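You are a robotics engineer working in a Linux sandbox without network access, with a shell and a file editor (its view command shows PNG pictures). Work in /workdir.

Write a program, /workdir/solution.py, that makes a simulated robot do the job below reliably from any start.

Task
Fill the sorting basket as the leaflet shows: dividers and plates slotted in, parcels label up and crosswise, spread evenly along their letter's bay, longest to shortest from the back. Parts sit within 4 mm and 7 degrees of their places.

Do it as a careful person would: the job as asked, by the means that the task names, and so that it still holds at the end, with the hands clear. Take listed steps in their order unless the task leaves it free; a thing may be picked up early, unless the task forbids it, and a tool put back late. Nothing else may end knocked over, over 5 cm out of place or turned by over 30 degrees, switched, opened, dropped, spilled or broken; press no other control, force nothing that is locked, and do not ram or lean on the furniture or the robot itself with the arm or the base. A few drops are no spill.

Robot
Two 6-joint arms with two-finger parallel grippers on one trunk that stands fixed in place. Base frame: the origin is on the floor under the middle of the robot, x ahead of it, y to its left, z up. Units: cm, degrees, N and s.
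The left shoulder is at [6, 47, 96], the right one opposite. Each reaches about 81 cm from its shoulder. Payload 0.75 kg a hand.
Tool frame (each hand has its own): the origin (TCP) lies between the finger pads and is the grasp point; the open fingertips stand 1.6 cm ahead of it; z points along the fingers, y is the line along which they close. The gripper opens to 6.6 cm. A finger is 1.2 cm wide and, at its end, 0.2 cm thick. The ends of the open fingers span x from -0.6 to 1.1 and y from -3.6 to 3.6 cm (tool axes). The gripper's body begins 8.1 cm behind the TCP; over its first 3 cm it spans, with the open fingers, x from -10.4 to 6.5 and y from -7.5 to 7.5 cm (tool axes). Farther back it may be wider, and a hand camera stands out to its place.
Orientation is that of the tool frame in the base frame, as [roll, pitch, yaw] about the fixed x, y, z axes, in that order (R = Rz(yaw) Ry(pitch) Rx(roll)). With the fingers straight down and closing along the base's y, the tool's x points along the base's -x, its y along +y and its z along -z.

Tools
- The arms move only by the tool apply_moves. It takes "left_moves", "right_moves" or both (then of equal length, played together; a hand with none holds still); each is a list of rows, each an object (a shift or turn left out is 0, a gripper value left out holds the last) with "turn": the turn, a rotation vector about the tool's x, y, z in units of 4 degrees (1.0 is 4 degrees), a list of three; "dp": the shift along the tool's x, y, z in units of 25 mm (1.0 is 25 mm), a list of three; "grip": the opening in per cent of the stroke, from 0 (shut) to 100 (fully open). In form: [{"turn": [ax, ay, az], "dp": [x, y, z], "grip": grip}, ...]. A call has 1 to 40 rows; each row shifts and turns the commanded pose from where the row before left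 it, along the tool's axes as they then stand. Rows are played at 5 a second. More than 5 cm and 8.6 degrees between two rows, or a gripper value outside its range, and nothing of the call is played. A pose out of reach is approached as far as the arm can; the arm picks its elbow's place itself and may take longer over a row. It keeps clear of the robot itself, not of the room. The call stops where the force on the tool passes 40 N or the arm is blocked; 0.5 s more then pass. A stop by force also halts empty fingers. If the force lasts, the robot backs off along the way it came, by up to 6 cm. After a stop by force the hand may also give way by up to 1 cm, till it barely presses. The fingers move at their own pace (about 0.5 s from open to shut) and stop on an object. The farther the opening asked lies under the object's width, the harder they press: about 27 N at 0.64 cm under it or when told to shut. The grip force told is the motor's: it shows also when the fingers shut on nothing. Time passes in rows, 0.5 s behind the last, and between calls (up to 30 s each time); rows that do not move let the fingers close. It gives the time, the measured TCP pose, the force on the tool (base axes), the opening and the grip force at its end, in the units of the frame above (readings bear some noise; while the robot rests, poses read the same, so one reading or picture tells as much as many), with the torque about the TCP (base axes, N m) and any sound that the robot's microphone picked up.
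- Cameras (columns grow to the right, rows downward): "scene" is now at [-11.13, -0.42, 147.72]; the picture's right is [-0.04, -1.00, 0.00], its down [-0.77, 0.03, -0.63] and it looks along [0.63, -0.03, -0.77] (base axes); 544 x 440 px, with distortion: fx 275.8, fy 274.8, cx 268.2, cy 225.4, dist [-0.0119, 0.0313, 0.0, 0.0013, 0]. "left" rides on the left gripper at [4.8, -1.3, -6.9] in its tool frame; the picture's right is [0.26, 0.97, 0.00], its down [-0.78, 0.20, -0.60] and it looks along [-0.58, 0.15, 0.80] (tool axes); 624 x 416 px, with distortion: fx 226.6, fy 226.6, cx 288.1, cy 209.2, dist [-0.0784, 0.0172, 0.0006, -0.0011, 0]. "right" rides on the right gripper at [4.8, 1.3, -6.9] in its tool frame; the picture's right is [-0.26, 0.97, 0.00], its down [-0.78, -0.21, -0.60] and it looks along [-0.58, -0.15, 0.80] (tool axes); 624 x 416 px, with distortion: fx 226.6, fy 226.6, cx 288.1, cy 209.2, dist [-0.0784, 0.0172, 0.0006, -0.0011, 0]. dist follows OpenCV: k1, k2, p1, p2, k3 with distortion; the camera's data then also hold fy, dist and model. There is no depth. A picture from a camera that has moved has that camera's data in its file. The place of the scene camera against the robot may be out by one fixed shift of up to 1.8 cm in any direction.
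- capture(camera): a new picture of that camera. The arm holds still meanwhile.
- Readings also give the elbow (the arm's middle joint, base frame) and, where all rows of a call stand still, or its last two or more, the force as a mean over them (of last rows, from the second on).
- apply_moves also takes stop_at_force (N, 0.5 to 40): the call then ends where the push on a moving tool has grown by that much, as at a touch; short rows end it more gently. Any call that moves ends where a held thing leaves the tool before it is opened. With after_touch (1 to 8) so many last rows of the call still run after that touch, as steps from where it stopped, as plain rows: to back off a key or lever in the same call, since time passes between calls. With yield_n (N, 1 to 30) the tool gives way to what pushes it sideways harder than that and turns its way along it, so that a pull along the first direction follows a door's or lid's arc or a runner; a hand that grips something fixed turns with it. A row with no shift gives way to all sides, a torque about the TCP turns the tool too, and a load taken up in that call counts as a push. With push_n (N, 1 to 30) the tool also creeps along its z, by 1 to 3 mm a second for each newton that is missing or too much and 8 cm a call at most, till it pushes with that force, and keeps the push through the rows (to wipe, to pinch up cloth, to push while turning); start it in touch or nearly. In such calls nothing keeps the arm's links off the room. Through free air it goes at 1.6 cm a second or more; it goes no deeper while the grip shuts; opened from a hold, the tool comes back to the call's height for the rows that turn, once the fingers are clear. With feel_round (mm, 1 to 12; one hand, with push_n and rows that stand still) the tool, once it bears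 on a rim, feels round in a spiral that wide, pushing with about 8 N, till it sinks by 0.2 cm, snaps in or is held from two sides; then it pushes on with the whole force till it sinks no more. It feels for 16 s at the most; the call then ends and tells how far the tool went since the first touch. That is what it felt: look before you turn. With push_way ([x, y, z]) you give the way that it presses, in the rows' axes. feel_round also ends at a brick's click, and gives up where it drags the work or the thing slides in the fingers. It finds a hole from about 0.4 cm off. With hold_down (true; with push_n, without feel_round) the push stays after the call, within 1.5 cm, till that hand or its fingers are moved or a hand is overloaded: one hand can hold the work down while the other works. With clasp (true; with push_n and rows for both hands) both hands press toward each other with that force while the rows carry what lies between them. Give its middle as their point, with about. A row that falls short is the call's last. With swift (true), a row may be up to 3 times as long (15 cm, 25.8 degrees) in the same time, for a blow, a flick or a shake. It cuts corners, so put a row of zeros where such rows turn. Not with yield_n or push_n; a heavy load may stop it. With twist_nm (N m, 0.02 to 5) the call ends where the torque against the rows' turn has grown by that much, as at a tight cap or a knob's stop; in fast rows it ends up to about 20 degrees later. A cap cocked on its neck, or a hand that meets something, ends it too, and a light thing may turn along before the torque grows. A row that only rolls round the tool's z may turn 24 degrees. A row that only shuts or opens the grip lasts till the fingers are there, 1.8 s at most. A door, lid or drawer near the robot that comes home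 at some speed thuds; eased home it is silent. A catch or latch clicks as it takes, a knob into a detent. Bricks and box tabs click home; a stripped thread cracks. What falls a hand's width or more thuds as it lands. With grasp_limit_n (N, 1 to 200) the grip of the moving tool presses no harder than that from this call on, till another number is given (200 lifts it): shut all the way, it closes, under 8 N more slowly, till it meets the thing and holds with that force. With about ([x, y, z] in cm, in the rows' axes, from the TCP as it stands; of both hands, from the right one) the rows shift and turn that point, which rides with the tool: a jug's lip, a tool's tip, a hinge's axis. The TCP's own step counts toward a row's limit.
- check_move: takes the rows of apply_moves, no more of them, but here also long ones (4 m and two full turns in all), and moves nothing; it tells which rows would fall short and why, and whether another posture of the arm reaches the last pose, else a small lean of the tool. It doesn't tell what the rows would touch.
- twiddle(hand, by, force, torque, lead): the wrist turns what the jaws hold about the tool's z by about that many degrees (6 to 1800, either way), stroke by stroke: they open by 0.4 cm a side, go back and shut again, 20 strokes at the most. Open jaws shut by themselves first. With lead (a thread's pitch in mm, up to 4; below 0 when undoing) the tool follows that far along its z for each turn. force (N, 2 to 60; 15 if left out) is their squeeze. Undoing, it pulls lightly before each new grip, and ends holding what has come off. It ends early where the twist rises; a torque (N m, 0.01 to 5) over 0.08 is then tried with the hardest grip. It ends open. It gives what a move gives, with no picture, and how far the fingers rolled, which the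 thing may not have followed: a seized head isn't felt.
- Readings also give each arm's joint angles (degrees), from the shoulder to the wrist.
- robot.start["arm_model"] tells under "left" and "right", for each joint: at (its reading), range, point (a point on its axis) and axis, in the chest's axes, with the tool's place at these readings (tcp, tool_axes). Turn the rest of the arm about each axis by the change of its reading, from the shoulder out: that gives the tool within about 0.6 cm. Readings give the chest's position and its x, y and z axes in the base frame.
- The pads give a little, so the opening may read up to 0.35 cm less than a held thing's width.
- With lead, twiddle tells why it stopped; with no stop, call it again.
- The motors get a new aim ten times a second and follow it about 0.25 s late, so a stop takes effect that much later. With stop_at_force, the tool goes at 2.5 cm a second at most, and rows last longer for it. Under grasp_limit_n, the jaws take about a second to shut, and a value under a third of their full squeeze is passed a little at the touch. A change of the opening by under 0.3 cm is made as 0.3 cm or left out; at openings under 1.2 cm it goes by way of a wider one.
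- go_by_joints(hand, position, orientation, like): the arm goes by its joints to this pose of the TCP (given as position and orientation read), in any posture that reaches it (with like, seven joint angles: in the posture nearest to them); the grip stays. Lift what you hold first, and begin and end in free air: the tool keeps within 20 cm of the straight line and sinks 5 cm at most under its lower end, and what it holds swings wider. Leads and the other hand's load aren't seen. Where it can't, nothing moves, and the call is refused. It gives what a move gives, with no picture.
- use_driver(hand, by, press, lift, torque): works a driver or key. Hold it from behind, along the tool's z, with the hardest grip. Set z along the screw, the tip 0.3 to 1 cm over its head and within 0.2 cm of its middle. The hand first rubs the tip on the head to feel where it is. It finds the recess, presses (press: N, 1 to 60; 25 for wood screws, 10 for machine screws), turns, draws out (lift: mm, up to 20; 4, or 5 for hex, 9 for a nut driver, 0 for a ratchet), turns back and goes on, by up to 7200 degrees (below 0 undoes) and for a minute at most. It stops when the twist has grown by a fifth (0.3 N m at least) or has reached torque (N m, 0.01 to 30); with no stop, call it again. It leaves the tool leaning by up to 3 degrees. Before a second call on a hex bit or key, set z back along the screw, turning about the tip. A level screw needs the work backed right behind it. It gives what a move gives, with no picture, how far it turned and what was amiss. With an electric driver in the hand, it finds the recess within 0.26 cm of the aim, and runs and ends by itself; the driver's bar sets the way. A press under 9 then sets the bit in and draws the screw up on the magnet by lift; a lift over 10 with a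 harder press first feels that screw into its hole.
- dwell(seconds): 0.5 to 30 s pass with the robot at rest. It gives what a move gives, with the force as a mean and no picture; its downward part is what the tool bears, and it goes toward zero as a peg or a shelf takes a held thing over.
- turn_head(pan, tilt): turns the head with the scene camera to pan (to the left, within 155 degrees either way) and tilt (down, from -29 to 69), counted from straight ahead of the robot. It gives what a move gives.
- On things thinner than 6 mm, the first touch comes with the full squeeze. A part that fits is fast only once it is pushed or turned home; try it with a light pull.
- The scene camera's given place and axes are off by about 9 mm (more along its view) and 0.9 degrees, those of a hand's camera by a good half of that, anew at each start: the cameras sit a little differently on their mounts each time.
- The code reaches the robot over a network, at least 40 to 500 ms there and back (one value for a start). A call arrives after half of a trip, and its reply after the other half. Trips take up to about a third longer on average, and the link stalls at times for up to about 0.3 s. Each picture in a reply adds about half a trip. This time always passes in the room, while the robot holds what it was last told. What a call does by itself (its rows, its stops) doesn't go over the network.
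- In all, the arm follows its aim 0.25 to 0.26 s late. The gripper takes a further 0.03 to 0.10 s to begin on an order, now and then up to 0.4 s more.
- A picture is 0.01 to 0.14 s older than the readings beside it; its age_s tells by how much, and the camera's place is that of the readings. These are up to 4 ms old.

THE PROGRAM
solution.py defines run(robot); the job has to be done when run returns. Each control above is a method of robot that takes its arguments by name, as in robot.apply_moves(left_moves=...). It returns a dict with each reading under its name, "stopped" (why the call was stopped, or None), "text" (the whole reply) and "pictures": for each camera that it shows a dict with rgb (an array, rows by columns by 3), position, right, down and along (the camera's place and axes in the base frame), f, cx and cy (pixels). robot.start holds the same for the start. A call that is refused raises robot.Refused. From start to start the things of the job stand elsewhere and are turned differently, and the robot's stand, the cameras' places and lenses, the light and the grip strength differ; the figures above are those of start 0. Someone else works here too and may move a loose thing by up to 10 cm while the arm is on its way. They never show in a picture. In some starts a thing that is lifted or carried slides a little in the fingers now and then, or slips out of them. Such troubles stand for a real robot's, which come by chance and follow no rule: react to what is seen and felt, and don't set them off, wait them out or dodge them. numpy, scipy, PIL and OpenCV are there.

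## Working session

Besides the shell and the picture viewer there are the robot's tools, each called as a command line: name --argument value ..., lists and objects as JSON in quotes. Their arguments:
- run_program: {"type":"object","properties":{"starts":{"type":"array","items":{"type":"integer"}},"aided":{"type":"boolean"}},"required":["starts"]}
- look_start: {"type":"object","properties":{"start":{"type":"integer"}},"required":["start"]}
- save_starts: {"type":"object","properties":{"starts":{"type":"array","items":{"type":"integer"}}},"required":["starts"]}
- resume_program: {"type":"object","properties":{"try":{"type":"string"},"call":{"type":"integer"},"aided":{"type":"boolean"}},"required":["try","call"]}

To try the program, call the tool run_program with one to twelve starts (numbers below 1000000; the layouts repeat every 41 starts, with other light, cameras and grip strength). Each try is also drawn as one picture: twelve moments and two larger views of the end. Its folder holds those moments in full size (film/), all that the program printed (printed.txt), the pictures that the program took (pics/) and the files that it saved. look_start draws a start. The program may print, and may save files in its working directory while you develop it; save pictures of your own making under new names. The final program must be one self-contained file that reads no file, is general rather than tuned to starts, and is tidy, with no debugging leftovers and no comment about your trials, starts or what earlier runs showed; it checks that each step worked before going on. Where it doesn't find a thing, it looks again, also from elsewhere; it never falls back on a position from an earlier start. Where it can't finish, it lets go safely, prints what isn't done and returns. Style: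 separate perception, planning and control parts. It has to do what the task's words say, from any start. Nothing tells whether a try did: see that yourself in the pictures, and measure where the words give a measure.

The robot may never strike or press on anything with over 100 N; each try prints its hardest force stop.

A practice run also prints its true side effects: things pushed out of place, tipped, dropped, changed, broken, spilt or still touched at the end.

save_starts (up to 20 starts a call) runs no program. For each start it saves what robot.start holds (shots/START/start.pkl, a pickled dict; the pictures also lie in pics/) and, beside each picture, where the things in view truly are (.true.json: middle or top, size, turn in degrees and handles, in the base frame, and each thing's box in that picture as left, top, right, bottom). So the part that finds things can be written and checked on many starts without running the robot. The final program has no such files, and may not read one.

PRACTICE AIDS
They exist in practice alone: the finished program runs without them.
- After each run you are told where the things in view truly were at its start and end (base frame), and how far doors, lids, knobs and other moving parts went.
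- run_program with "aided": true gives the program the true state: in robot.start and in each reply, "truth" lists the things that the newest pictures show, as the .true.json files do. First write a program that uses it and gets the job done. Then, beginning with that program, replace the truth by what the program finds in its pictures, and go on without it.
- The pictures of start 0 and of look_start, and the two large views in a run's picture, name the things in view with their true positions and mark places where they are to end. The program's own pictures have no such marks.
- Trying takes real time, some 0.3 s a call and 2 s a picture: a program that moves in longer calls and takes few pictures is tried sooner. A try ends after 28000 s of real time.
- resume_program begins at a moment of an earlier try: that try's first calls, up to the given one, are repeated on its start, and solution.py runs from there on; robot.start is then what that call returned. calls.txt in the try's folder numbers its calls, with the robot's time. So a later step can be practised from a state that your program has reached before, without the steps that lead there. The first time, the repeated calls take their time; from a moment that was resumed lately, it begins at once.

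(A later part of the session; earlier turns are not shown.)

```bash
cd /workdir && cat src/52_grips.py
```

```text
# ======================================================================================================================
# Planning: grips, handovers and the way of a part to its place
# ======================================================================================================================

PAD = np.array([0.15, 0.0, 0.9])  # where the fingers press, in the tool frame
LEAST_CLEARANCE = 0.24


@dataclass
class Grips:
    """Ways to hold a part: the tool's poses in the part's frame, and what each costs."""
    poses: np.ndarray
    widths: np.ndarray
    costs: np.ndarray

    @staticmethod
    def only(pose, width):
        return Grips(pose[None], np.array([width]), np.zeros(1))

    def __getitem__(self, index):
        return Grips(self.poses[index], self.widths[index], self.costs[index])

    def charged(self, costs):
        return Grips(self.poses, self.widths, self.costs + costs)

    def possible(self, most=None):
        """The numbers of the cheapest grips that can be used."""
        return np.argsort(self.costs)[:np.isfinite(self.costs).sum()][:most]


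@functools.cache
def grips_of(part):
    """All the grips that hold a part by two opposite faces."""
    length, width, height = part.size
    if part.kind == "parcel":
        along = [x for x in (0, 0.7, -0.7, 1.4, -1.4, 2.1, -2.1) if abs(x) < length / 2 - 0.8]
        levels = [z for z in (0, 0.4, -0.4) if abs(z) < height / 2 - 0.45]
        spots = [(1, (x, 0, z), 0.35 * abs(x) + 0.3 * abs(z)) for x in along for z in levels]
        spots += [(2, (x, 0, 0), 1.0 + 0.35 * abs(x)) for x in along]
        spots += [(0, (0, 0, z), 0.5 + 0.3 * abs(z)) for z in levels if length < FULL_OPENING - 1]
    elif part.kind == "divider":
        spots = [(1, (x, 0, 1.9), 0.03 * x * x) for x in (0, 2, -2, 4, -4, 6, -6, 8, -8)]
    else:
        spots = [(1, (0, 0, 1.3), 0.0)] + [(1, (x, 0, z), 1.5) for x in (-1.0, 1.0) for z in (1.7, 0.7, 0.0)]
        spots += [(0, (0, 0, z), 1.5) for z in (1.5, 0.3)] + [(0, (0, y, -0.6), 12.0) for y in (-0.6, 0.6)]
    closing = {0: turn("z", 90), 1: np.eye(4), 2: turn("x", 90)}
    angle, roll = grid(range(0, 360, 10), (0, 180))
    turns = turn("y", angle) @ turn("z", roll) @ shift(*-PAD)
    grips = Grips(np.concatenate([shift(*spot) @ closing[axis] @ turns for axis, spot, _ in spots]),
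                  np.repeat([part.size[axis] for axis, _, _ in spots], len(turns)),
                  np.repeat([cost for _, _, cost in spots], len(turns)))
    body = apply(grips.poses, np.vstack(list(BODY_POINTS.values())))
    return grips[box_distance(body, -part.size / 2, part.size / 2).min(axis=1) > 0.8]


def held_points(part, grip, inset=0.0):
    """Points on the edges of a held part, in the tool frame."""
    return apply(inverse(grip), box_edges(inset - part.size / 2, part.size / 2 - inset, 0.9))


@dataclass
class Reach:
    """How a hand takes a part from a resting pose, or leaves it there."""
    hand: str
    pose: np.ndarray
    grip: np.ndarray
    width: float
    tool: np.ndarray
    opening: float
    lift: float


def way_up(tool, lift, load=None):
    """Tool poses that lead up from a grip and a little toward the robot. Fingers without a load first draw back."""
    rise = np.linspace(0, lift, 7)[:, None]
    straight = {"parcel": 2.0, "plate": 4.0, "divider": 8.0}[load.kind] if load else 3.0
    back = np.minimum(rise, 0.0 if load else 3.0)
    poses = np.repeat(tool[..., None, :, :], len(rise), axis=-3)
    poses[..., :3, 3] += (rise - back) * [0, 0, 1] - back * poses[..., :3, 2] - (rise - straight).clip(0) * [0.17, 0, 0]
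    return poses


class Access:
    """The cheapest way for a hand to use each grip for leaving a part at one resting pose.

    Where the hand has no room to stand square to a parcel, it tips about the parcel's length.
    """

    TIPS, TIP_COST = (0, 7, -7, 13, -13, 19, -19, 25, -25, 30, -30), 0.12
    LEEWAY = 0.0  # how near the parcel itself may come to other things beyond the usual

    def __init__(self, obstacles, hand, part, pose, grips):
        self.obstacles, self.hand, self.part, self.pose, self.grips = obstacles, hand, part, pose, grips
        self.height = abs(pose[2, :3]) @ part.size
        ring = pose[:3, 3] + np.column_stack(grid((-4, 0, 4), (-4, 0, 4), (0,)))
        top = obstacles.at(np.vstack([ring, apply(pose, box_corners(part.size / 2))]))[:, -1].max()
        self.lift = np.clip(top + 2.0 - (pose[2, 3] - self.height / 2), 6.0, 13.0)
        self.costs = np.full(len(grips.costs), np.inf)
        self.tools, self.openings = pose @ grips.poses, grips.widths.copy()
        usable = (abs(self.tools[:, 2, 1]) < 0.35) & (self.tools[:, 2, 2] < -0.25) & np.isfinite(grips.costs)
        tips = self.TIPS if part.kind == "parcel" else (0,)
        for tip, (gap, gap_cost) in itertools.product(tips, ((1.0, 0.0), (0.45, 0.8))):
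            least = self.TIP_COST * abs(tip) + gap_cost
            self._improve(np.nonzero(usable & (self.costs > least + 0.3))[0], tip, gap, least)

    def _tipped(self, index, tip, rise):
        """The tools, raised and then tipped about the part's middle."""
        tools = self.pose @ self.grips.poses[index]
        middle = shift(*self.pose[:3, 3]) @ turn("z", np.degrees(np.arctan2(tools[:, 1, 1], tools[:, 0, 1])))
        return middle @ turn("y", tip) @ shift(z=rise) @ inverse(middle) @ tools

    def _tools(self, index, tip):
        """A tipped parcel is set on its edge. It sinks back between the opening fingers, and so stays in the middle."""
        sine, cosine = abs(np.sin(np.radians(tip))), np.cos(np.radians(tip))
        rise = (self.grips.widths[index] / 2 - 0.35) * sine - (self.height / 2 - 0.35) * (1 - cosine)
        return self._tipped(index, tip, rise / cosine)

    def _other_ways(self, index, tools, openings):
        """The tool poses, and the points that ride along, of the ways on which the hand holds the part."""
        way = way_up(tools, self.lift, self.part)
        ways = [(way, gripper_points(self.hand, self.grips.widths[index]))]
        if self.part.kind == "parcel":
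            ways.append((way[:, 1:], held_points(self.part, self.grips.poses[index], self.LEEWAY)))
        return ways

    def _improve(self, index, tip, gap, least):
        tools, widths = self._tools(index, tip), self.grips.widths[index]
        openings = np.minimum(widths + 2 * gap + self.height * abs(np.sin(np.radians(tip))) / 2, FULL_OPENING)
        empty = way_up(tools, self.lift)
        joints = solve_joints(self.hand, np.concatenate([empty, way_up(tools, self.lift, self.part)], axis=1))
        lean = np.degrees(np.arccos(np.clip(-(self.pose @ self.grips.poses[index])[:, 2, 2], -1, 1)))
        costs = least + 0.02 * lean + joint_cost(joints)
        good = np.nonzero(costs < self.costs[index])[0]
        good = good[self.obstacles.clearance(apply(tools[good], gripper_points(self.hand, openings[good])))
                    > LEAST_CLEARANCE]
        if not len(good):
            return
        ways = [(empty[good], gripper_points(self.hand, openings[good])),
                *self._other_ways(index[good], tools[good], openings[good])]
        clearance = np.hstack([self.obstacles.clearance(apply(way, points[:, None])) for way, points in ways]).min(1)
        costs[good] += np.where(clearance > LEAST_CLEARANCE, 5.0 * (1.0 - clearance).clip(0) ** 2, np.inf)
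        good = good[costs[good] < self.costs[index[good]]]
        self.costs[index[good]], self.tools[index[good]] = costs[good], tools[good]
        self.openings[index[good]] = openings[good]

    def charged(self):
        return self.grips.charged(self.costs)

    def reach(self, number):
        return Reach(self.hand, self.pose, self.grips.poses[number], self.grips.widths[number], self.tools[number],
                     self.openings[number], self.lift)


class PickAccess(Access):
    """The ways for a hand to take a part up. A parcel may lie against other things."""

    TIPS, TIP_COST, LEEWAY = (0, 7, -7), 0.6, 0.6

    def _tools(self, index, tip):
        """A parcel stays level between tipped fingers, so both must reach its sides. Else there is no tool pose."""
        tools, widths = self._tipped(index, tip, 0.0), self.grips.widths[index]
        if not tip:
            return tools
        ends = tools @ shift(PAD[0], np.outer((1, -1), widths / 2), FINGERTIP)
        heights = ends[..., 2, 3] - (self.pose[2, 3] - self.height / 2)
        sink = (heights.max(axis=0) - (self.height - 0.75)).clip(0)
        sink[heights.min(axis=0) - sink < 0.3] = np.nan
        return self._tipped(index, tip, -sink / np.cos(np.radians(tip)))


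class DragAccess(PickAccess):
    """The ways for a hand to take hold of a parcel, drag it to a target near by, and leave it there."""

    TIPS, TIP_COST = Access.TIPS, 0.2

    def __init__(self, obstacles, hand, part, pose, target):
        self.drag = blend(pose, target, 1.0, 12.0) @ inverse(pose)
        grips = grips_of(part)
        super().__init__(obstacles, hand, part, pose, grips[abs(grips.poses[:, 2, 1]) < 0.5])

    def _other_ways(self, index, tools, openings):
        way, widths = self.drag @ tools[:, None], self.grips.widths[index]
        load = held_points(self.part, inverse(self.pose) @ tools, self.LEEWAY)
        return [(way, np.concatenate([gripper_points(self.hand, widths), load], axis=1)),
                (way_up(way[:, -1], self.lift), gripper_points(self.hand, openings))]


def joint_cost(joints):
    """What it costs to go through these postures: more near the ends of the ranges, and infinite beyond them."""
    room = joint_room(joints).min(axis=-1)
    smooth = np.nan_to_num(abs(np.diff(joints, axis=-2)).max(axis=(-1, -2))) < 60
    return np.where((room > 0) & smooth, 1.5 * (1 - room / 14).clip(0) ** 2, np.inf)


@dataclass
class Handover:
    """How the other hand takes a held part over in the air."""
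    hand: str  # the hand that takes it
    pose: np.ndarray  # of the part
    grip: np.ndarray
    width: float


HANDOVER_GAP, HANDOVER_BACK = 0.7, 7.0


def hands_apart(giver, given, taken):
    """How far apart two hands stay while one closes in on a part and the other lets go of it."""
    distance = np.inf
    for hand, mine, theirs in ((giver, given, taken), (other(giver), taken, given)):
        points = gripper_points(other(hand), np.minimum(theirs.widths + HANDOVER_GAP, FULL_OPENING))[:, ::2]
        for back in (0.0, 2.5):
            near = apply(inverse(mine.poses) @ theirs.poses @ shift(z=-back), points)
            widths = mine.widths[:, None]
            distance = np.minimum(distance, gripper_distance(hand, near, widths, widths + 2 * HANDOVER_GAP).min(axis=1))
    return distance


def meeting_pose(obstacles, world, part, giver, given, taken):
    """A pose of the part over the basket at which both hands reach their grips, with its cost."""
    x, y, z, yaw, pitch, roll = grid((-7, 0), (-6, 0, 6), (101, 107), range(0, 360, 30), (-60, -30, 0, 30, 60),
                                     range(0, 360, 30))
    poses = shift(min(world.basket[0, 3], 44) + x, y, z) @ turn("z", yaw) @ turn("y", pitch) @ turn("x", roll)
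    tools = {giver: poses @ given, other(giver): poses @ taken}
    ways = {hand: tools[hand][:, None] @ shift(z=[0, -HANDOVER_BACK]) for hand in HANDS}
    joints = {hand: solve_joints(hand, ways[hand]) for hand in HANDS}
    costs = 0.04 * (z - 101) + 0.01 * abs(y) + sum(joint_cost(joints[hand]) for hand in HANDS)
    for hand in HANDS:
        costs = costs + 0.004 * np.nan_to_num(abs(joints[hand][:, 0, [3, 5]]).sum(axis=1))
        costs[tools[hand][:, 1, 2] * SIDE[hand] > -0.35] = np.inf
    for best in np.argsort(costs)[:min(np.isfinite(costs).sum(), 60)]:
        points = [apply(ways[hand][best], gripper_points(hand, FULL_OPENING)).reshape(-1, 3) for hand in HANDS]
        if obstacles.clearance(np.vstack(points + [apply(poses[best], box_corners(part.size / 2))])) > 2.9:
            return poses[best], costs[best]
    return None, np.inf


@dataclass(order=True)
class Plan:
    cost: float = np.inf
    number: int = 0  # of the grip that it begins with
    step: object = field(default=None, compare=False)  # what to do next with the part in the hand


class Planner:
    """Finds how a part gets to its place: at once, through the other hand, or by way of a rest and a new grip."""

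    HANDOVER_COST, REST_COST = 5.0, 6.0

    def __init__(self, world, part, target):
        self.world, self.part, self.target = world, part, target
        self.obstacles = Obstacles(world, without=part)
        self.grips = grips_of(part)
        self.arrival = functools.cache(lambda hand: self._access(hand, target, self.grips))

    def _access(self, hand, pose, grips):
        return Access(self.obstacles, hand, self.part, pose, grips)

    def _picks(self, hand, pose, grips):
        return PickAccess(self.obstacles, hand, self.part, pose, grips)

    def _leave(self, hand, held, pose, extra=0.0):
        access = self._access(hand, pose, held)
        costs = access.charged().costs + extra
        best = np.argmin(costs)
        return Plan(costs[best], best, access.reach(best))

    def _pass(self, hand, held, wanted, extra=0.0):
        """The best handover from one of the held grips to one of the wanted ones."""
        first, second = grid(held.possible(250), wanted.possible(250))
        given, taken = held.poses[first], wanted.poses[second]
        apart = np.linalg.norm(apply(given, [PAD]) - apply(taken, [PAD]), axis=-1)[:, 0]
        crossed = abs((given[:, :3, 1] * taken[:, :3, 1]).sum(axis=1)) < 0.5
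        wrists = np.linalg.norm(apply(given, [(0, 0, -10)]) - apply(taken, [(0, 0, -10)]), axis=-1)[:, 0]
        costs = np.where((crossed | (apart > 1.6)) & (wrists > 14), held.costs[first] + wanted.costs[second], np.inf)
        order = np.argsort(costs)[:np.isfinite(costs).sum()][:4000]
        plan, tried = Plan(), 0
        for batch in np.array_split(order, len(order) // 300 + 1):
            if not len(batch) or costs[batch[0]] + self.HANDOVER_COST + extra + 1.0 > plan.cost:
                break
            room = hands_apart(hand, held[first[batch]], wanted[second[batch]])
            totals = np.where(room > 0.45, costs[batch] + 4.0 * (1.3 - room).clip(0) ** 2, np.inf)
            for k in np.argsort(totals)[:min(np.isfinite(totals).sum(), 3)]:
                total, pair = totals[k] + self.HANDOVER_COST + extra, batch[k]
                if total + 1.0 < plan.cost and tried < 12:
                    tried += 1
                    pose, cost = meeting_pose(self.obstacles, self.world, self.part, hand, given[pair], taken[pair])
                    if total + cost < plan.cost:
                        step = Handover(other(hand), pose, taken[pair], wanted.widths[second[pair]])
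                        plan = Plan(total + cost, first[pair], step)
        return plan

    def _rests(self, hands, lie=np.eye(4)):
        """Free places for the part that these hands may well reach, the roomiest and handiest first."""
        world, part = self.world, self.part
        if part.kind != "parcel":
            slots = [world.target(each) for each in PARTS if each.kind == part.kind and each is not part]
            return [slot for slot in slots if all(difference(slot, taken)[0] > 2 for taken in world.poses.values())]
        half = abs(lie[:3, :3]) @ part.size / 2
        frames = [world.basket @ shift(x, y) for x in (-4, 0, 4) for y in BAY_Y.values()]
        frames += [world.board @ shift(x, y) for x in range(-12, 13, 3) for y in range(-39, 40, 3) if abs(y) > 25]
        poses = (np.array(frames)[:, None] @ flat_pose(0, 0, half[2], np.arange(0, 360, 90))).reshape(-1, 4, 4)
        outline = box_edges(-half - [0.2, 1.5, 0], half + [0.2, 1.5, 0], 0.6)
        points = apply(poses, outline[outline[:, 2] < 0.01 - half[2]])
        room = ((self.obstacles.at(points) < points[..., 2:] + 0.1).all(axis=1) * Obstacles.MARGINS).max(axis=1)
        spans = np.array([np.linalg.norm(poses[:, :3, 3] - SHOULDER[hand], axis=1) for hand in hands])
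        costs = (0.004 * (spans - 45) ** 2).sum(axis=0) - 0.5 * room
        usable = (room > 0) & (spans.max(axis=0) < 72) & (np.linalg.norm((poses - self.target)[:, :3, 3], axis=1) > 1)
        return list(poses[usable][np.argsort(costs[usable])] @ lie)

    def _relays(self, putter, most):
        """Rests from which a hand can bring the part straight to its place, each with what that costs."""
        for finisher in HANDS:
            arrival = self.arrival(finisher).charged()
            grips = arrival[arrival.possible(60)]
            onward = ((pose, self._picks(finisher, pose, grips).charged().costs.min())
                      for pose in (self._rests({putter, finisher})[:80] if len(grips.costs) else ()))
            yield from itertools.islice((relay for relay in onward if np.isfinite(relay[1])), most)

    def _at_once(self, hand, held):
        return self._leave(hand, held, self.target)

    def _by_pass(self, hand, held):
        return self._pass(hand, held, self.arrival(other(hand)).charged())

    def _by_rest(self, hand, held):
        numbers = held.possible(150)
        plan = min((self._leave(hand, held[numbers], pose, self.REST_COST + onward)
                    for pose, onward in self._relays(hand, 16)), default=Plan())
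        return Plan(plan.cost, numbers[plan.number], plan.step)

    def _by_pass_and_rest(self, hand, held):
        plan, putter = Plan(), other(hand)
        for pose, onward in self._relays(putter, 6):
            if self.REST_COST + onward + self.HANDOVER_COST + 3.0 < plan.cost:
                wanted = self._access(putter, pose, self.grips).charged()
                plan = min(plan, self._pass(hand, held, wanted, self.REST_COST + onward))
        return plan

    def _by_rest_and_more(self, hand, held):
        plan = Plan()
        for pose in self._rests({hand})[:4]:
            option = self._leave(hand, held, pose, self.REST_COST)
            if option.cost < plan.cost:
                holds = {each: self._picks(each, pose, self.grips).charged() for each in HANDS}
                plan = min(plan, Plan(option.cost + self._best(holds, 3)[1].cost, option.number, option.step))
        return plan

    def _best(self, holds, depth=5):
        """The best of the hands that can hold the part, with its plan. A longer way is tried only if it may pay."""
        ways = ((0.0, self._at_once), (10.0, self._by_pass), (18.0, self._by_rest), (26.0, self._by_pass_and_rest),
                (60.0, self._by_rest_and_more))
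        best_hand, best = None, Plan()
        for (worth_it, way), (hand, held) in itertools.product(ways[:depth], holds.items()):
            if len(held.possible()) and best.cost > worth_it + held.costs.min():
                plan = way(hand, held)
                if plan.cost < best.cost:
                    best_hand, best = hand, plan
        return best_hand, best

    def drag_from(self, pose):
        """How to drag a parcel that lies near its place, or None."""
        if self.part.kind != "parcel" or pose[2, 2] < 0.99 or not alike(pose, self.target, 3.5, 40.0):
            return None
        accesses = [DragAccess(self.obstacles, hand, self.part, pose, self.target) for hand in HANDS]
        best = min(accesses, key=lambda access: access.charged().costs.min())
        return next(map(best.reach, best.charged().possible(1)), None)

    def from_rest(self, pose):
        """How to take the part up, and what its whole way costs; that is infinite if there is no way."""
        picks = {hand: self._picks(hand, pose, self.grips) for hand in HANDS}
        hand, plan = self._best({hand: access.charged() for hand, access in picks.items()})
        return hand and picks[hand].reach(plan.number), plan.cost

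    def from_hand(self, hand, grip, width):
        """What to do with the part that a hand holds: a Reach, a Handover, or None if there is no way."""
        return self._best({hand: Grips.only(grip, width)})[1].step

    def set_down(self, hand, grip, width, origin):
        """Any way to be rid of the held part: back to its origin, or to a free place, on any of its faces."""
        lies = [turn("x", angle) for angle in (0, 180, 90, -90)] if self.part.kind == "parcel" else [np.eye(4)]
        for pose in [origin] + [pose for lie in lies for pose in self._rests({hand}, lie)[:24]]:
            plan = self._leave(hand, Grips.only(grip, width), pose)
            if np.isfinite(plan.cost):
                return plan.step
        raise Trouble(f"no place to set the {self.part.name} down")
```

```bash
cd /workdir && cat src/64_handling.py src/70_job.py
```

```text
# ======================================================================================================================
# Control: taking, passing, placing and inserting parts
# ======================================================================================================================

SQUEEZE = {"parcel": 15.0, "plate": 200.0, "divider": 200.0}
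LIGHT_SQUEEZE = 6.0
SLOT_DEPTH = {"parcel": 0.0, "plate": POCKET_TOP - POCKET_FLOOR, "divider": RIB_TOP}
AS_PLANNED = (0.4, 5.0)  # how far things may lie from where a plan has them


def centred(grip):
    """The grip after the fingers have squared the part up and pushed it to their middle."""
    axis = np.argmax(abs(grip[:3, 1]))
    closing = np.eye(3)[axis] * np.sign(grip[axis, 1])
    rotation = Rotation.from_rotvec(np.cross(grip[:3, 1], closing)).as_matrix() @ grip[:3, :3]
    return make_pose(rotation, apply(grip, [PAD])[0] * (closing == 0) - rotation @ PAD)


class Handler:
    """Carries out the steps of a plan. A step ends early where a look shows that the plan no longer holds."""

    def __init__(self, rig, eyes):
        self.rig, self.eyes, self.world = rig, eyes, rig.world
        self.drag_lead = collections.defaultdict(shift)  # how far beyond its place each parcel has to be dragged

    def _spans(self, hand, width):
        return max(width - 0.45, 0.1) < self.rig.arms[hand].opening < width + 0.25

    def _check_hold(self, hand):
        held = self.rig.held[hand]
        if not self._spans(hand, held.width):
            raise Trouble(f"the {held.part.name} has slipped out of the fingers")

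    def _shut_on(self, hand, held):
        self.rig.arms[hand].grip(0, SQUEEZE[held.part.kind])
        self.rig.held[hand] = held if self._spans(hand, held.width) else None
        return self.rig.held[hand] is not None

    def _withdraw(self, reach):
        arm = self.rig.arms[reach.hand]
        self.rig.held[reach.hand] = None
        arm.grip(reach.opening)
        arm.through(way_up(arm.tool, reach.lift)[1:])

    def _straddle(self, part, reach):
        """Brings the open fingers round a part. Gives the tool's aim, or None if the part is not as planned."""
        rig, hand, arm = self.rig, reach.hand, self.rig.arms[reach.hand]
        rig.open(hand)
        rig.go(hand, way_up(reach.tool, reach.lift)[-1])
        if not self.eyes.confirm(part, hand) or not alike(self.world.poses[part], reach.pose, *AS_PLANNED):
            return None
        way = way_up(self.world.poses[part] @ inverse(reach.pose) @ reach.tool, reach.lift)
        rig.open(hand, reach.opening)
        arm.through(way[-2:2:-1], 2.5)
        arm.settle(way[3], (0.25, 0.25, 0.4, 2, 2, 2), tries=3)
        arm.through(way[2::-1], 1.5)
        arm.settle(way[0], (0.2, 0.2, 0.15, 1.5, 1.5, 1.0), tries=3)
        return way[0]

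    def _leave(self, part, reach, pose):
        """Lets go of a part at a pose, and measures where it has come to rest."""
        self.world.poses[part] = pose
        self._withdraw(reach)
        self.rig.open(reach.hand)
        self.eyes.measure(part, self.eyes.picture(reach.hand))

    def pick(self, part, reach):
        arm, aim = self.rig.arms[reach.hand], self._straddle(part, reach)
        if aim is None:
            return
        held = Held(part, centred(reach.grip @ inverse(aim) @ arm.tool), reach.width, self.world.poses[part])
        self.world.forget(part)
        if not self._shut_on(reach.hand, held):
            self._withdraw(reach)
            raise Trouble(f"the fingers missed the {part.name}")
        arm.through(way_up(arm.tool, reach.lift, part)[1:], 1.5)

    def drag(self, part, reach):
        """Takes light hold of a parcel that lies near its place, and drags it there."""
        world, arm, aim = self.world, self.rig.arms[reach.hand], self._straddle(part, reach)
        if aim is None:
            return
        grip = inverse(world.poses[part]) @ aim
        along = (inverse(aim) @ arm.tool)[:3, 3] * [1, 0, 1]
        goal = self.drag_lead[part] @ world.target(part) @ grip @ shift(*along)
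        arm.grip(0, LIGHT_SQUEEZE)
        arm.line(goal, 0.7, free=False)
        arm.settle(goal, (0.07, 0.07, 0.2, 2, 2, 1.2), inverse(grip)[:3, 3], free=False)
        self._leave(part, reach, world.target(part))
        if world.in_place(part, 0.7, 10.0):
            self.drag_lead[part] = shift(*0.7 * (world.target(part) - world.poses[part])[:2, 3]) @ self.drag_lead[part]

    def put(self, reach):
        """Sets the held part down or slots it in, and measures where it has come to rest."""
        rig, world, hand, arm = self.rig, self.world, reach.hand, self.rig.arms[reach.hand]
        held, basket, inside = rig.held[hand], world.basket, world.in_basket(reach.pose)
        part = held.part

        def look():
            self._check_hold(hand)
            view = self.eyes.check_grip(hand)
            if inside:
                self.eyes.track_basket(view)
            moved = world.basket @ inverse(basket) if inside else np.eye(4)
            return moved @ reach.pose, moved @ reach.tool @ inverse(reach.grip) @ held.grip

        rig.go(hand, way_up(reach.tool, reach.lift, part)[-1])
        pose, tool = look()
        if not alike(tool, reach.tool, *AS_PLANNED):
            return
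        way, above = way_up(tool, reach.lift, part), shift(z=SLOT_DEPTH[part.kind] + 0.8) @ tool
        arm.through([*way[way[:, 2, 3] > above[2, 3] + 1][-2::-1], above])
        middle = inverse(held.grip)[:3, 3]
        arm.settle(above, (0.2, 0.2, 0.3, 2, 2, 2), middle, tries=3)
        pose, tool = look()
        if part.kind == "parcel":
            arm.line(shift(z=0.12) @ tool, 1.0)
            arm.settle(shift(z=0.12) @ tool, (0.1, 0.1, 0.12, 2, 2, 1.5), middle)
        else:
            self._insert(hand, pose)
        self._leave(part, reach, pose)

    def _insert(self, hand, seat):
        """Dips the held part at the likeliest places of its slot until it goes in, and presses it home."""
        arm, held = self.rig.arms[hand], self.rig.held[hand]
        search, depth = SlotSearch(held.part, seat), SLOT_DEPTH[held.part.kind]
        to_foot = inverse(held.grip) @ shift(z=-held.part.size[2] / 2)
        for _ in range(14):
            tool = search.best_guess() @ seat @ held.grip
            arm.line(shift(z=depth + 0.5) @ tool, 1.0, free=False)
            arm.settle(shift(z=depth + 0.5) @ tool, (0.08, 0.08, 0.2, 0.8, 0.8, 0.3), to_foot[:3, 3], tries=5)
            arm.line(shift(z=depth - 0.25) @ tool, 0.7, free=False)
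            foot = arm.tool @ to_foot
            arm.line(shift(z=depth - 1.1) @ tool, 0.7, free=False)
            if (arm.tool - tool)[2, 3] < depth - 0.6:
                arm.line(shift(z=-0.25) @ tool, 0.8, free=False)
                if (arm.tool - tool)[2, 3] < 0.3 * depth:
                    return arm.relax()
            search.failed_at(foot)
        raise Trouble(f"the {held.part.name} does not go in")

    def hand_over(self, giver, step):
        rig, taker, held = self.rig, step.hand, self.rig.held[giver]
        arm, planned = rig.arms[taker], held.grip
        rig.go(giver, step.pose @ held.grip)
        rig.open(taker)
        rig.route(taker, solve_joints(taker, step.pose @ step.grip @ shift(z=-HANDOVER_BACK)))
        self._check_hold(giver)
        self.eyes.check_grip(giver)
        self.eyes.check_grip(giver, looker=taker)
        if not alike(held.grip, planned, *AS_PLANNED):
            return
        pose, leaver = rig.arms[giver].tool @ inverse(held.grip), taker
        tool = pose @ step.grip
        rig.open(taker, min(step.width + 2 * HANDOVER_GAP, FULL_OPENING))
        try:
            arm.line(tool @ shift(z=-3.0), 2.0)
            arm.settle(tool @ shift(z=-3.0), (0.2, 0.2, 0.2, 2, 2, 2), tries=3)
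            arm.line(tool, 1.2)
            arm.settle(tool, (0.15, 0.15, 0.15, 2, 2, 2), tries=3)
            if not self._shut_on(taker, Held(held.part, centred(inverse(pose) @ arm.tool), step.width, held.origin)):
                raise Trouble(f"the {taker} hand missed the {held.part.name}")
            leaver = giver
        finally:
            rig.held[leaver] = None
            rig.arms[leaver].grip((held if leaver == giver else step).width + 2 * HANDOVER_GAP)
            rig.arms[leaver].line(rig.arms[leaver].tool @ shift(z=-HANDOVER_BACK), 2.0)

    def slide_basket(self, goal, tolerance):
        """Slides the basket by its front rim until it is within a length and an angle of the goal."""
        rig, world, before = self.rig, self.world, self.world.basket
        grips = {hand: rim_grip(hand, before, goal) for hand in HANDS}
        rig.park(*HANDS)
        for hand, grip in grips.items():
            rig.open(hand, 4.5)
            rig.route(hand, solve_joints(hand, before @ grip @ shift(z=-RIM_BACK)))
            self.eyes.track_basket(self.eyes.picture(hand))
        if not alike(world.basket, before, 1.0, 3.0):
            raise Trouble("the basket has moved")
        with contextlib.ExitStack() as afterwards:
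            for hand, arm in rig.arms.items():
                arm.line(world.basket @ grips[hand])
                afterwards.callback(self._leave_rim, hand)
                arm.settle(world.basket @ grips[hand], (0.15, 0.15, 0.15, 2, 2, 1))
            for arm in rig.arms.values():
                arm.grip(0)
                afterwards.callback(arm.relax)
                if abs(arm.opening - RIM_WIDTH) > 0.6:
                    raise Trouble("the fingers missed the basket's rim")
            self._steer_basket(goal, tolerance)
        self.eyes.track_basket(self.eyes.picture(HANDS[0]))

    def _steer_basket(self, goal, tolerance):
        """Moves the held basket in ever shorter stretches, for friction lets it be steered only while it slides."""
        world, arms = self.world, self.rig.arms.values()
        ahead = goal[:2, 0] * np.sign((goal - world.basket)[:2, 3] @ goal[:2, 0] + 1e-9)
        for _ in range(14):
            if alike(world.basket, goal, *tolerance):
                return
            left = max((goal - world.basket)[:2, 3] @ ahead, 0.0)
            motions = blend(world.basket, shift(*-ahead * min(0.3 * left, 3.0)) @ goal, 0.5) @ inverse(world.basket)
            before = [arm.tool for arm in arms]
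            play(self.rig.robot, {arm: arm.commands_under_load(motions) for arm in arms})
            world.move_basket(carried_along(world.basket, before, [arm.tool for arm in arms]))
            self.eyes.track_basket_by_both()

    def _leave_rim(self, hand):
        arm = self.rig.arms[hand]
        arm.grip(4.5)
        arm.line(arm.tool @ shift(z=-RIM_BACK))
        self.rig.open(hand)

    def back_off(self):
        """After trouble: notes a part that is no longer held, and lifts the hands clear of what is round them."""
        rig = self.rig
        for hand, arm in rig.arms.items():
            held, arm.slack = rig.held[hand], Slack(hand)
            if held:
                arm.grip(0, SQUEEZE[held.part.kind])
                if not self._spans(hand, held.width):
                    self.world.last_seen[held.part] = (arm.tool @ inverse(held.grip))[:3, 3]
                    rig.held[hand] = held = None
            if Obstacles(self.world).clearance(apply(arm.tool, rig.points(hand))) < 2.2 or arm.tool[2, 3] < 84:
                arm.through(way_up(arm.tool, 10.0, held and held.part)[1:], 1.5)
            if not held:
                rig.open(hand)

    def lay_down(self, hand):
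        """Lowers the held part to whatever is under it, and lets go."""
        arm, held = self.rig.arms[hand], self.rig.held[hand]
        points = apply(arm.tool, self.rig.points(hand))
        room = (points[:, 2] - Relief(self.world).at(points)).min()
        with contextlib.suppress(Trouble):
            arm.line(shift(z=-room) @ arm.tool, 1.0, free=False, stop_at_force=12)
        self.world.last_seen[held.part] = arm.tool[:3, 3]
        self._withdraw(Reach(hand, None, held.grip, held.width, arm.tool, held.width + 1.5, 10.0))


# ======================================================================================================================
# The job
# ======================================================================================================================

class NoWay(Exception):
    """A part is not to be found, or cannot be brought to its place."""


class Job:
    """Does the leaflet's steps in their order, and tries again where something goes wrong."""

    WELL_PLACED, PLACED = (0.2, 3.5), (0.31, 5.5)
    MOST_STEPS = 24  # for one part

    def __init__(self, robot):
        self.mishaps = (Trouble, robot.Refused, ValueError, cv2.error)
        self.rig = Rig(robot)
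        self.eyes = Eyes(self.rig)
        self.world = self.handler = None
        self.drags, self.slides = collections.Counter(), collections.Counter()

    def attempt(self, action, *arguments):
        """Runs an action, and gets the hands clear if it fails. Tells whether it ran to its end."""
        try:
            action(*arguments)
            return True
        except self.mishaps as mishap:
            print(f"trouble: {mishap}")
        if self.handler:
            with contextlib.suppress(*self.mishaps):
                self.handler.back_off()
                self.eyes.relocate_basket()
        return False

    def prepare(self):
        if not self.handler:
            self.eyes.find_basket()
            self.world, self.handler = self.rig.world, Handler(self.rig, self.eyes)
        self.eyes.survey()
        for part in PARTS:
            if part not in self.world.poses:
                self.eyes.search(part, self.last_seen(part))

    def last_seen(self, part):
        """Where to begin looking for a part. One that has not been seen yet may be hidden behind the basket."""
        return self.world.last_seen.get(part, (self.world.board @ shift(BOARD_HALF[0]))[:3, 3])

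    def bring_basket_near(self):
        """Slides the basket to where the hands reach all of it."""
        places = working_places(self.world)
        if places and not alike(self.world.basket, places[0], 2.5, 6.0):
            self.handler.slide_basket(places[0], (0.6, 1.0))
            self.eyes.study_floor(2, doubt=2.0)

    def return_basket(self):
        if not alike(self.world.basket, self.world.home, 0.25, 0.7):
            self.handler.slide_basket(self.world.home, (0.08, 0.2))

    def is_done(self, part):
        return self.world.in_place(part, *(self.WELL_PLACED if self.drags[part] < 2 else self.PLACED))

    def step(self, part):
        """Takes the next step toward a part's place."""
        world, hand = self.world, self.rig.holder()
        if hand:
            return self.carry_on(hand)
        if part not in world.poses:
            if not self.eyes.search(part, self.last_seen(part)):
                raise NoWay(f"the {part.name} is not to be found")
            return
        planner = Planner(world, part, world.target(part))
        reach = planner.drag_from(world.poses[part]) if self.drags[part] % 6 < 5 else None
        if reach or world.in_place(part, *self.PLACED):
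            self.drags[part] += 1
            return reach and self.handler.drag(part, reach)
        reach, cost = planner.from_rest(world.poses[part])
        if cost > 30 and self.slides[part] < 2:
            cost_there, place = best_working_place(world, part)
            if cost_there < cost - 5 and not alike(place, world.basket, 1.0, 3.0):
                self.slides[part] += 1
                return self.handler.slide_basket(place, (0.3, 1.0))
        if not reach:
            raise NoWay(f"no way to bring the {part.name} to its place")
        self.handler.pick(part, reach)

    def carry_on(self, hand):
        held = self.rig.held[hand]
        planner = Planner(self.world, held.part, self.world.target(held.part))
        step = planner.from_hand(hand, held.grip, held.width)
        if isinstance(step, Handover):
            return self.handler.hand_over(hand, step)
        self.handler.put(step or planner.set_down(hand, held.grip, held.width, held.origin))
        self.drags[held.part] = 0

    def set_down(self, hand):
        held = self.rig.held[hand]
        planner = Planner(self.world, held.part, self.world.target(held.part))
        self.handler.put(planner.set_down(hand, held.grip, held.width, held.origin))

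    def let_go(self):
        for way in (self.set_down, self.set_down, self.set_down, self.handler.lay_down):
            if self.rig.holder():
                self.attempt(way, self.rig.holder())

    def bring(self, part):
        try:
            for _ in range(self.MOST_STEPS):
                if not self.is_done(part):
                    self.attempt(self.step, part)
        except NoWay as reason:
            print(reason)
        self.let_go()

    def review(self):
        """Measures all parts once more, and takes a closer look at those that are not in place."""
        view = self.eyes.relocate_basket()
        for part in PARTS:
            if self.world.in_place(part, 1.0, 10.0):
                view = self.eyes.measure(part, view)
            if part in self.world.poses and part in self.undone():
                view = self.eyes.measure(part) or view

    def undone(self):
        return [part for part in PARTS if not (self.world and self.world.in_place(part, *self.PLACED))]

    def fill(self):
        """Goes through the leaflet's steps, and again for what is not in place after that."""
        for _ in range(3):
            for step in (DIVIDERS, PLATES, PARCELS):
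                if todo := [part for part in self.undone() if part in step]:
                    self.attempt(self.bring_basket_near)
                for part in todo:
                    self.bring(part)
            self.attempt(self.review)
            if not self.undone():
                return

    def put_basket_back(self):
        """Returns the basket to where it stood. Tells whether all in it has stayed in place."""
        undone, before = self.undone(), self.world.basket
        for _ in range(3):
            self.attempt(self.return_basket)
        if self.world.basket is not before:
            self.attempt(self.review)
        return set(self.undone()) <= set(undone)

    def run(self):
        if any(self.attempt(self.prepare) for _ in range(3)):
            for _ in range(3):
                self.fill()
                if self.put_basket_back():
                    break
        if self.world:
            self.attempt(self.rig.park, *HANDS)
        undone = ", ".join(part.name for part in self.undone())
        print(f"Not in place: {undone}." if undone else "The basket is filled as the leaflet shows.")


def run(robot):
    Job(robot).run()
```

```bash
cd /workdir && cat src/54_basket_plans.py src/60_arm.py src/62_rig.py
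```

```text
# ======================================================================================================================
# Planning: sliding the basket within reach, and feeling for a slot
# ======================================================================================================================

RIM_BACK = 6.0  # how far from the rim a hand waits


def can_slide(world, goal):
    """Whether the basket gets to the goal without meeting anything on the board."""
    points = np.vstack([apply(pose, box_edges(-half, half, 1.0)) for pose, half in world.boxes() + world.stands
                        if not world.in_basket(pose)])
    local = apply(inverse(blend(world.basket, goal)), points)
    return not (abs(local[..., :2]) < FLOOR_HALF + 1.0 + 0.2 * (local[..., 2:]).clip(0)).all(axis=-1).any()


def working_places(world):
    """Places to which the basket may be slid to bring it within reach, the usual one first."""
    x, y = world.home[:2, 3]
    usual = np.array([np.clip(40 - x, -13, 0), np.clip(-3 - y, -2, 2)])
    shifts = np.column_stack(grid((usual[0], max(usual[0] - 4, -15), min(usual[0] + 5, 0)), range(-4, 5, 2)))
    shifts = np.vstack([usual, np.unique(shifts, axis=0)])
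    return [place for place in world.home @ shift(*shifts.T) if can_slide(world, place)]


def best_working_place(world, part):
    """The basket's place at which a part is most easily brought into it, with the cost of that."""
    best = np.inf, world.basket
    for place in working_places(world):
        trial = world.with_basket(place)
        cost = Planner(trial, part, trial.target(part)).from_rest(trial.poses[part])[1]
        best = min(best, (cost + 0.3 * difference(place, world.basket)[0], place), key=lambda option: option[0])
    return best


def rim_grip(hand, start, goal):
    """A hand's pose in the basket frame for pinching its own half of the front rim at both poses of the basket."""
    y, lean, roll = grid((13.0, 10.0), range(-40, 41, 10), (90, -90))
    grips = shift(RIM_PINCH[0], SIDE[hand] * y, RIM_PINCH[1]) @ turn("x", 180 + lean) @ turn("z", roll) @ shift(*-PAD)
    tools = blend(start, goal, 4.0)[:, None] @ grips
    tools = np.concatenate([[start @ grips @ shift(z=-RIM_BACK), start @ grips], tools, tools[-1:] @ shift(z=-RIM_BACK)])
    costs = joint_cost(solve_joints(hand, np.swapaxes(tools, 0, 1))) + 0.03 * abs(lean) - 0.2 * y
    costs[(apply(grips, BODY_POINTS[hand])[..., 1] * SIDE[hand]).min(axis=1) < 1.8] = np.inf
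    if not np.isfinite(costs.min()):
        raise Trouble(f"the basket's rim is out of the {hand} hand's reach")
    return grips[np.argmin(costs)]


def carried_along(pose, before, after):
    """A level pose as two hands that hold it have moved it, given their tools before and after."""
    old, new = (apply(np.array(tools), [PAD])[:, 0] @ [1, 1j, 0] for tools in (before, after))
    spin = np.angle((new[1] - new[0]) / (old[1] - old[0]))
    offset = new.mean() - old.mean() * np.exp(1j * spin)
    return flat_pose(offset.real, offset.imag, 0, np.degrees(spin)) @ pose


class SlotSearch:
    """Where a slot may truly lie, given the places at which the foot of a part did not go in."""

    CATCH, SCATTER = 0.13, 0.17

    def __init__(self, part, seat):
        self.seat = seat @ shift(z=-part.size[2] / 2)
        self.ends = np.array([(-0.45, 0, 0), (0.45, 0, 0)]) * part.size
        across, more = grid(*[np.arange(-0.7, 0.71, 0.05)] * 2)
        if part.kind == "plate":
            self.offsets = shift(more, across)
        else:
            self.offsets = flat_pose(0, across, 0, np.degrees(more / self.ends[1, 0]))
        self.along_counts = part.kind == "plate"
        self.chances = (1 + (across ** 2 + more ** 2) / 0.3 ** 2) ** -2.0

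    def _nearness(self, offset, width):
        gaps = (apply(self.offsets, self.ends) - apply(offset, self.ends)[..., None, :, :]) * [self.along_counts, 1, 0]
        return np.exp(-0.5 * (gaps ** 2).sum(axis=-1).max(axis=-1) / width ** 2)

    def failed_at(self, foot):
        self.chances *= 1 - 0.9 * self._nearness(inverse(self.seat) @ foot, self.CATCH)

    def best_guess(self):
        """The motion of the room that takes the planned seat to the likeliest one."""
        best = np.argmax(self._nearness(self.offsets, self.SCATTER) @ self.chances)
        return self.seat @ self.offsets[best] @ inverse(self.seat)


# ======================================================================================================================
# Control: one arm
# ======================================================================================================================

class Slack:
    """Learns how far each joint rests from its command: it sags under weight and trails by its friction."""

    # For each joint: a constant part, a part for each kg cm of weight, the trail, and the trail for each kg cm.
    TYPICAL = np.array([(0, 0, 0.12, 0), (0, 0.0095, 0.1, 0.006), (0, 0.009, 0.4, 0), (0, 0.04, 0.2, 0),
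                        (0, 0.03, 0.2, 0), (0, 0, 0.2, 0)])
    SPREAD = np.array([(0.05, 0, 0.1, 0), (0.2, 0.002, 0.2, 0.002), (0.2, 0.004, 0.2, 0.002), (0.1, 0.02, 0.1, 0.01),
                       (0.15, 0.02, 0.1, 0.01), (0.05, 0, 0.1, 0)])
    SCATTER = np.array([0.13, 0.2, 0.3, 0.2, 0.22, 0.22])

    def __init__(self, hand):
        self.hand = hand
        self.weights = self.TYPICAL.copy()
        self.doubt = np.array([np.diag(row ** 2) for row in self.SPREAD])

    def _terms(self, joints, direction):
        moment = gravity_moments(self.hand, joints)
        return np.stack([np.ones_like(moment), moment, -direction + 0 * moment, -direction * abs(moment)], axis=-1)

    def predict(self, joints, direction=0.0):
        """Reading minus command, for joints that move in these directions; 0 stands for a joint that stays."""
        return (self._terms(joints, direction) * self.weights).sum(axis=-1)

    def learn(self, joints, direction, seen):
        for joint, terms in enumerate(self._terms(joints, direction)):
            if direction[joint]:
                self.doubt[joint, 0, 0] += 0.02 ** 2
                spread = self.doubt[joint] @ terms
                gain = spread / (terms @ spread + self.SCATTER[joint] ** 2)
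                self.weights[joint] += gain * np.clip(seen[joint] - terms @ self.weights[joint], -0.8, 0.8)
                self.doubt[joint] -= np.outer(gain, spread)


def play(robot, commands, **options):
    """Plays joint commands as rows, given for one arm or for both."""
    rows = {arm.hand + "_moves": arm.rows(mine) for arm, mine in commands.items()}
    count = max(map(len, rows.values()))
    rows = {name: mine + [{"dp": [0, 0, 0]}] * (count - len(mine)) for name, mine in rows.items()}
    for first in range(0, count, 40):
        reply = robot.apply_moves(**{name: mine[first:first + 40] for name, mine in rows.items()}, **options)
        for arm, mine in commands.items():
            arm.read(reply)
            arm.command = arm.at_ease if reply["stopped"] else mine[-1]
        if reply["stopped"]:
            raise Trouble(f"a move was stopped: {reply['stopped']}")


class Arm:
    """Moves one arm to true tool poses, making up for its errors, sag and friction."""

    def __init__(self, robot, hand, calibration):
        self.robot, self.hand, self.calibration = robot, hand, calibration
        self.slack = Slack(hand)
        self.reading = self.opening = None
        self.read(robot.start)
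        self.command = self.at_ease

    def read(self, reply):
        self.reading = solve_joints(self.hand, read_tool(reply, self.hand), np.inf)
        self.opening = reply[self.hand + "_width"]

    @property
    def at_ease(self):
        """The command under which the arm stays where it is and presses on nothing."""
        return self.reading - self.slack.predict(self.reading)

    @property
    def model(self):
        return self.calibration.models[self.hand]

    @property
    def joints(self):
        return self.model.joints(self.reading)

    @property
    def tool(self):
        return self.model.tool(self.reading)

    def rows(self, commands):
        poses = tool_pose(self.hand, np.vstack([self.command, commands]))
        stops = [poses[0], *np.concatenate([blend(a, b, 4.9, 8.5) for a, b in zip(poses, poses[1:])])]
        steps = [to_vector(inverse(a) @ b) for a, b in zip(stops, stops[1:])]
        return [{"dp": (step[:3] / 2.5).tolist(), "turn": (step[3:] / 4).tolist()} for step in steps]

    def commands_under_load(self, motions):
        """Commands that take the tool along with these motions of the room, keeping the lead that a load needs."""
        path = solve_joints(self.hand, motions @ self.tool)
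        if np.isnan(path).any():
            raise Trouble(f"the {self.hand} arm cannot reach there")
        return self.command + self.model.reading(path) - self.reading

    def relax(self):
        play(self.robot, {self: [self.at_ease]})

    def follow(self, path, speed=4.0, free=True, **options):
        """Runs along a path of true joint angles at up to this many cm a row. In free air it learns its slack."""
        start = self.reading
        path = np.vstack([start, self.model.reading(np.atleast_2d(path))])
        reach = np.r_[0, np.cumsum(np.linalg.norm(np.diff(path, axis=0) * JOINT_LEVER, axis=1) + 1e-9)]
        easing = [speed / 2] if reach[-1] > speed else []
        steps = easing + [speed] * int(np.ceil(max(reach[-1] / speed - 1, 0))) + easing + [speed / 4]
        stations = np.cumsum(steps) / sum(steps) * reach[-1]
        aims = np.column_stack([np.interp(stations, reach, column) for column in path.T])
        direction, reached, directions = np.zeros(6), start, []
        for aim in aims:
            moves = (abs(aim - reached) > 0.1) | ((aim - reached) * direction > 0)
            direction, reached = np.where(moves, np.sign(aim - reached), direction), np.where(moves, aim, reached)
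            directions.append(direction)
        play(self.robot, {self: aims - self.slack.predict(aims, np.array(directions))}, **options)
        if free:
            if not alike(*tool_pose(self.hand, np.array([self.reading, aims[-1]])), 1.3, 6.0):
                self.relax()
                raise Trouble(f"something is in the way of the {self.hand} arm")
            last_stretch = aims[-1] - np.vstack([start, aims])[-4:][0]
            self.slack.learn(self.reading, direction * (last_stretch * direction > 0.7), self.reading - self.command)

    def through(self, poses, speed=2.0, **options):
        """Moves the tool through those of the poses that it can reach."""
        path = solve_joints(self.hand, np.asarray(poses))
        path = path[~np.isnan(path).any(axis=1)]
        if not len(path):
            raise Trouble(f"the {self.hand} arm cannot reach there")
        self.follow(path, speed, **options)

    def line(self, goal, speed=2.0, **options):
        self.through(blend(self.tool, goal), speed, **options)

    def settle(self, goal, tolerance, point=(0, 0, 0), tries=8, free=True):
        """Corrects the pose until a point of the tool is within the tolerances (x, y, z and the turns about them).

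        Every command lands with some scatter, so only the joints that are worth it are moved.
        """
        def error(reading):
            tool = self.model.tool(reading)
            place = apply(goal, [point])[0] - apply(tool, [point])[0]
            return np.r_[place, to_vector(goal @ inverse(tool))[3:]] / tolerance

        choices = [np.array(choice, bool) for choice in itertools.product((0, 1), repeat=6)][1:]
        for _ in range(tries):
            wrong = error(self.reading)
            if max(np.hypot(*wrong[:2]), *abs(wrong[2:])) < 1:
                return
            effect = np.column_stack([(wrong - error(self.reading + 0.1 * axis)) / 0.1 for axis in np.eye(6)])
            scatter = ((effect * Slack.SCATTER) ** 2).sum(axis=0)
            steps = np.zeros((len(choices), 6))
            for step, choice in zip(steps, choices):
                part = effect[:, choice]
                step[choice] = np.linalg.solve(part.T @ part + 0.1 * np.eye(choice.sum()), part.T @ wrong)
            step = steps[np.argmin(((steps @ effect.T - wrong) ** 2).sum(axis=1) + 0.5 * (steps != 0) @ scatter)]
            before, direction = self.reading, np.sign(step)
            play(self.robot, {self: [before + step - self.slack.predict(before, direction)]})
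            if free:
                self.slack.learn(self.reading, direction, self.reading - self.command)

    def grip(self, opening, limit=200.0):
        """Opens or shuts the fingers, pressing with no more than the limit."""
        row = {"grip": float(np.clip(100 * opening / FULL_OPENING, 0, 100))}
        self.read(self.robot.apply_moves(**{self.hand + "_moves": [row]}, grasp_limit_n=limit))


# ======================================================================================================================
# Control: both arms in the known world
# ======================================================================================================================

@dataclass
class Held:
    part: Part
    grip: np.ndarray  # the tool's pose in the part's frame
    width: float
    origin: np.ndarray  # the pose from which the part was taken


class Rig:
    """Takes the hands where they are wanted, one at a time, with the other arm out of the way."""

    PARKING = {hand: solve_joints(hand, shift(31, 46 * SIDE[hand], 108) @ turn("y", 180)) for hand in HANDS}

    def __init__(self, robot):
        self.robot = robot
        self.calibration = Calibration(robot.start)
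        self.arms = {hand: Arm(robot, hand, self.calibration) for hand in HANDS}
        self.held = dict.fromkeys(HANDS)
        self.world = None

    def holder(self):
        return next((hand for hand in HANDS if self.held[hand]), None)

    def points(self, hand):
        """Points on the gripper and on what it holds, in the tool frame."""
        points, held = gripper_points(hand, self.arms[hand].opening), self.held[hand]
        return np.vstack([points, held_points(held.part, held.grip)]) if held else points

    def obstacles(self, hand):
        obstacles, rival = Obstacles(self.world), other(hand)
        arm, held = self.arms[rival], self.held[rival]
        if not self.parked(rival):
            to_tool = inverse(arm.tool)
            obstacles.airborne.append(lambda p: gripper_distance(rival, apply(to_tool, p), arm.opening, arm.opening))
            if held:
                half = held.part.size / 2
                obstacles.airborne.append(lambda p: box_distance(apply(held.grip @ to_tool, p), -half, half))
        return obstacles

    def parked(self, hand):
        return travel(self.arms[hand].joints, self.PARKING[hand]) < 9

    def speed(self, hand):
        return 3.0 if self.held[hand] else 4.5

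    def route(self, hand, joints):
        arm = self.arms[hand]
        arm.follow(plan_route(self.obstacles(hand), hand, arm.joints, joints, self.points(hand)), self.speed(hand))

    def park(self, *hands):
        for hand in sorted(hands, key=lambda hand: -self.arms[hand].tool[2, 3]):
            if not self.parked(hand):
                self.route(hand, self.PARKING[hand])

    def go(self, hand, tool):
        self.park(other(hand))
        self.route(hand, solve_joints(hand, tool))

    def open(self, hand, opening=FULL_OPENING):
        if abs(self.arms[hand].opening - opening) > 0.2:
            self.arms[hand].grip(opening)

    def viewpoints(self, hand, target, distances, lowest=0.0):
        return find_viewpoints(Obstacles(self.world), hand, self.arms[hand].model.mount, np.asarray(target, float),
                               distances, self.points(hand), lowest)

    def go_to_view(self, hand, viewpoints, costs):
        """Goes to the cheapest viewpoint to which the arm has a route. Tells whether there is one."""
        arm = self.arms[hand]
        for best in np.argsort(costs + 0.02 * travel(viewpoints.joints, arm.joints))[:4]:
            self.park(other(hand))
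            try:
                route = plan_route(self.obstacles(hand), hand, arm.joints, viewpoints.joints[best], self.points(hand))
            except Trouble:
                continue
            arm.follow(route, self.speed(hand))
            return True
        return False
```

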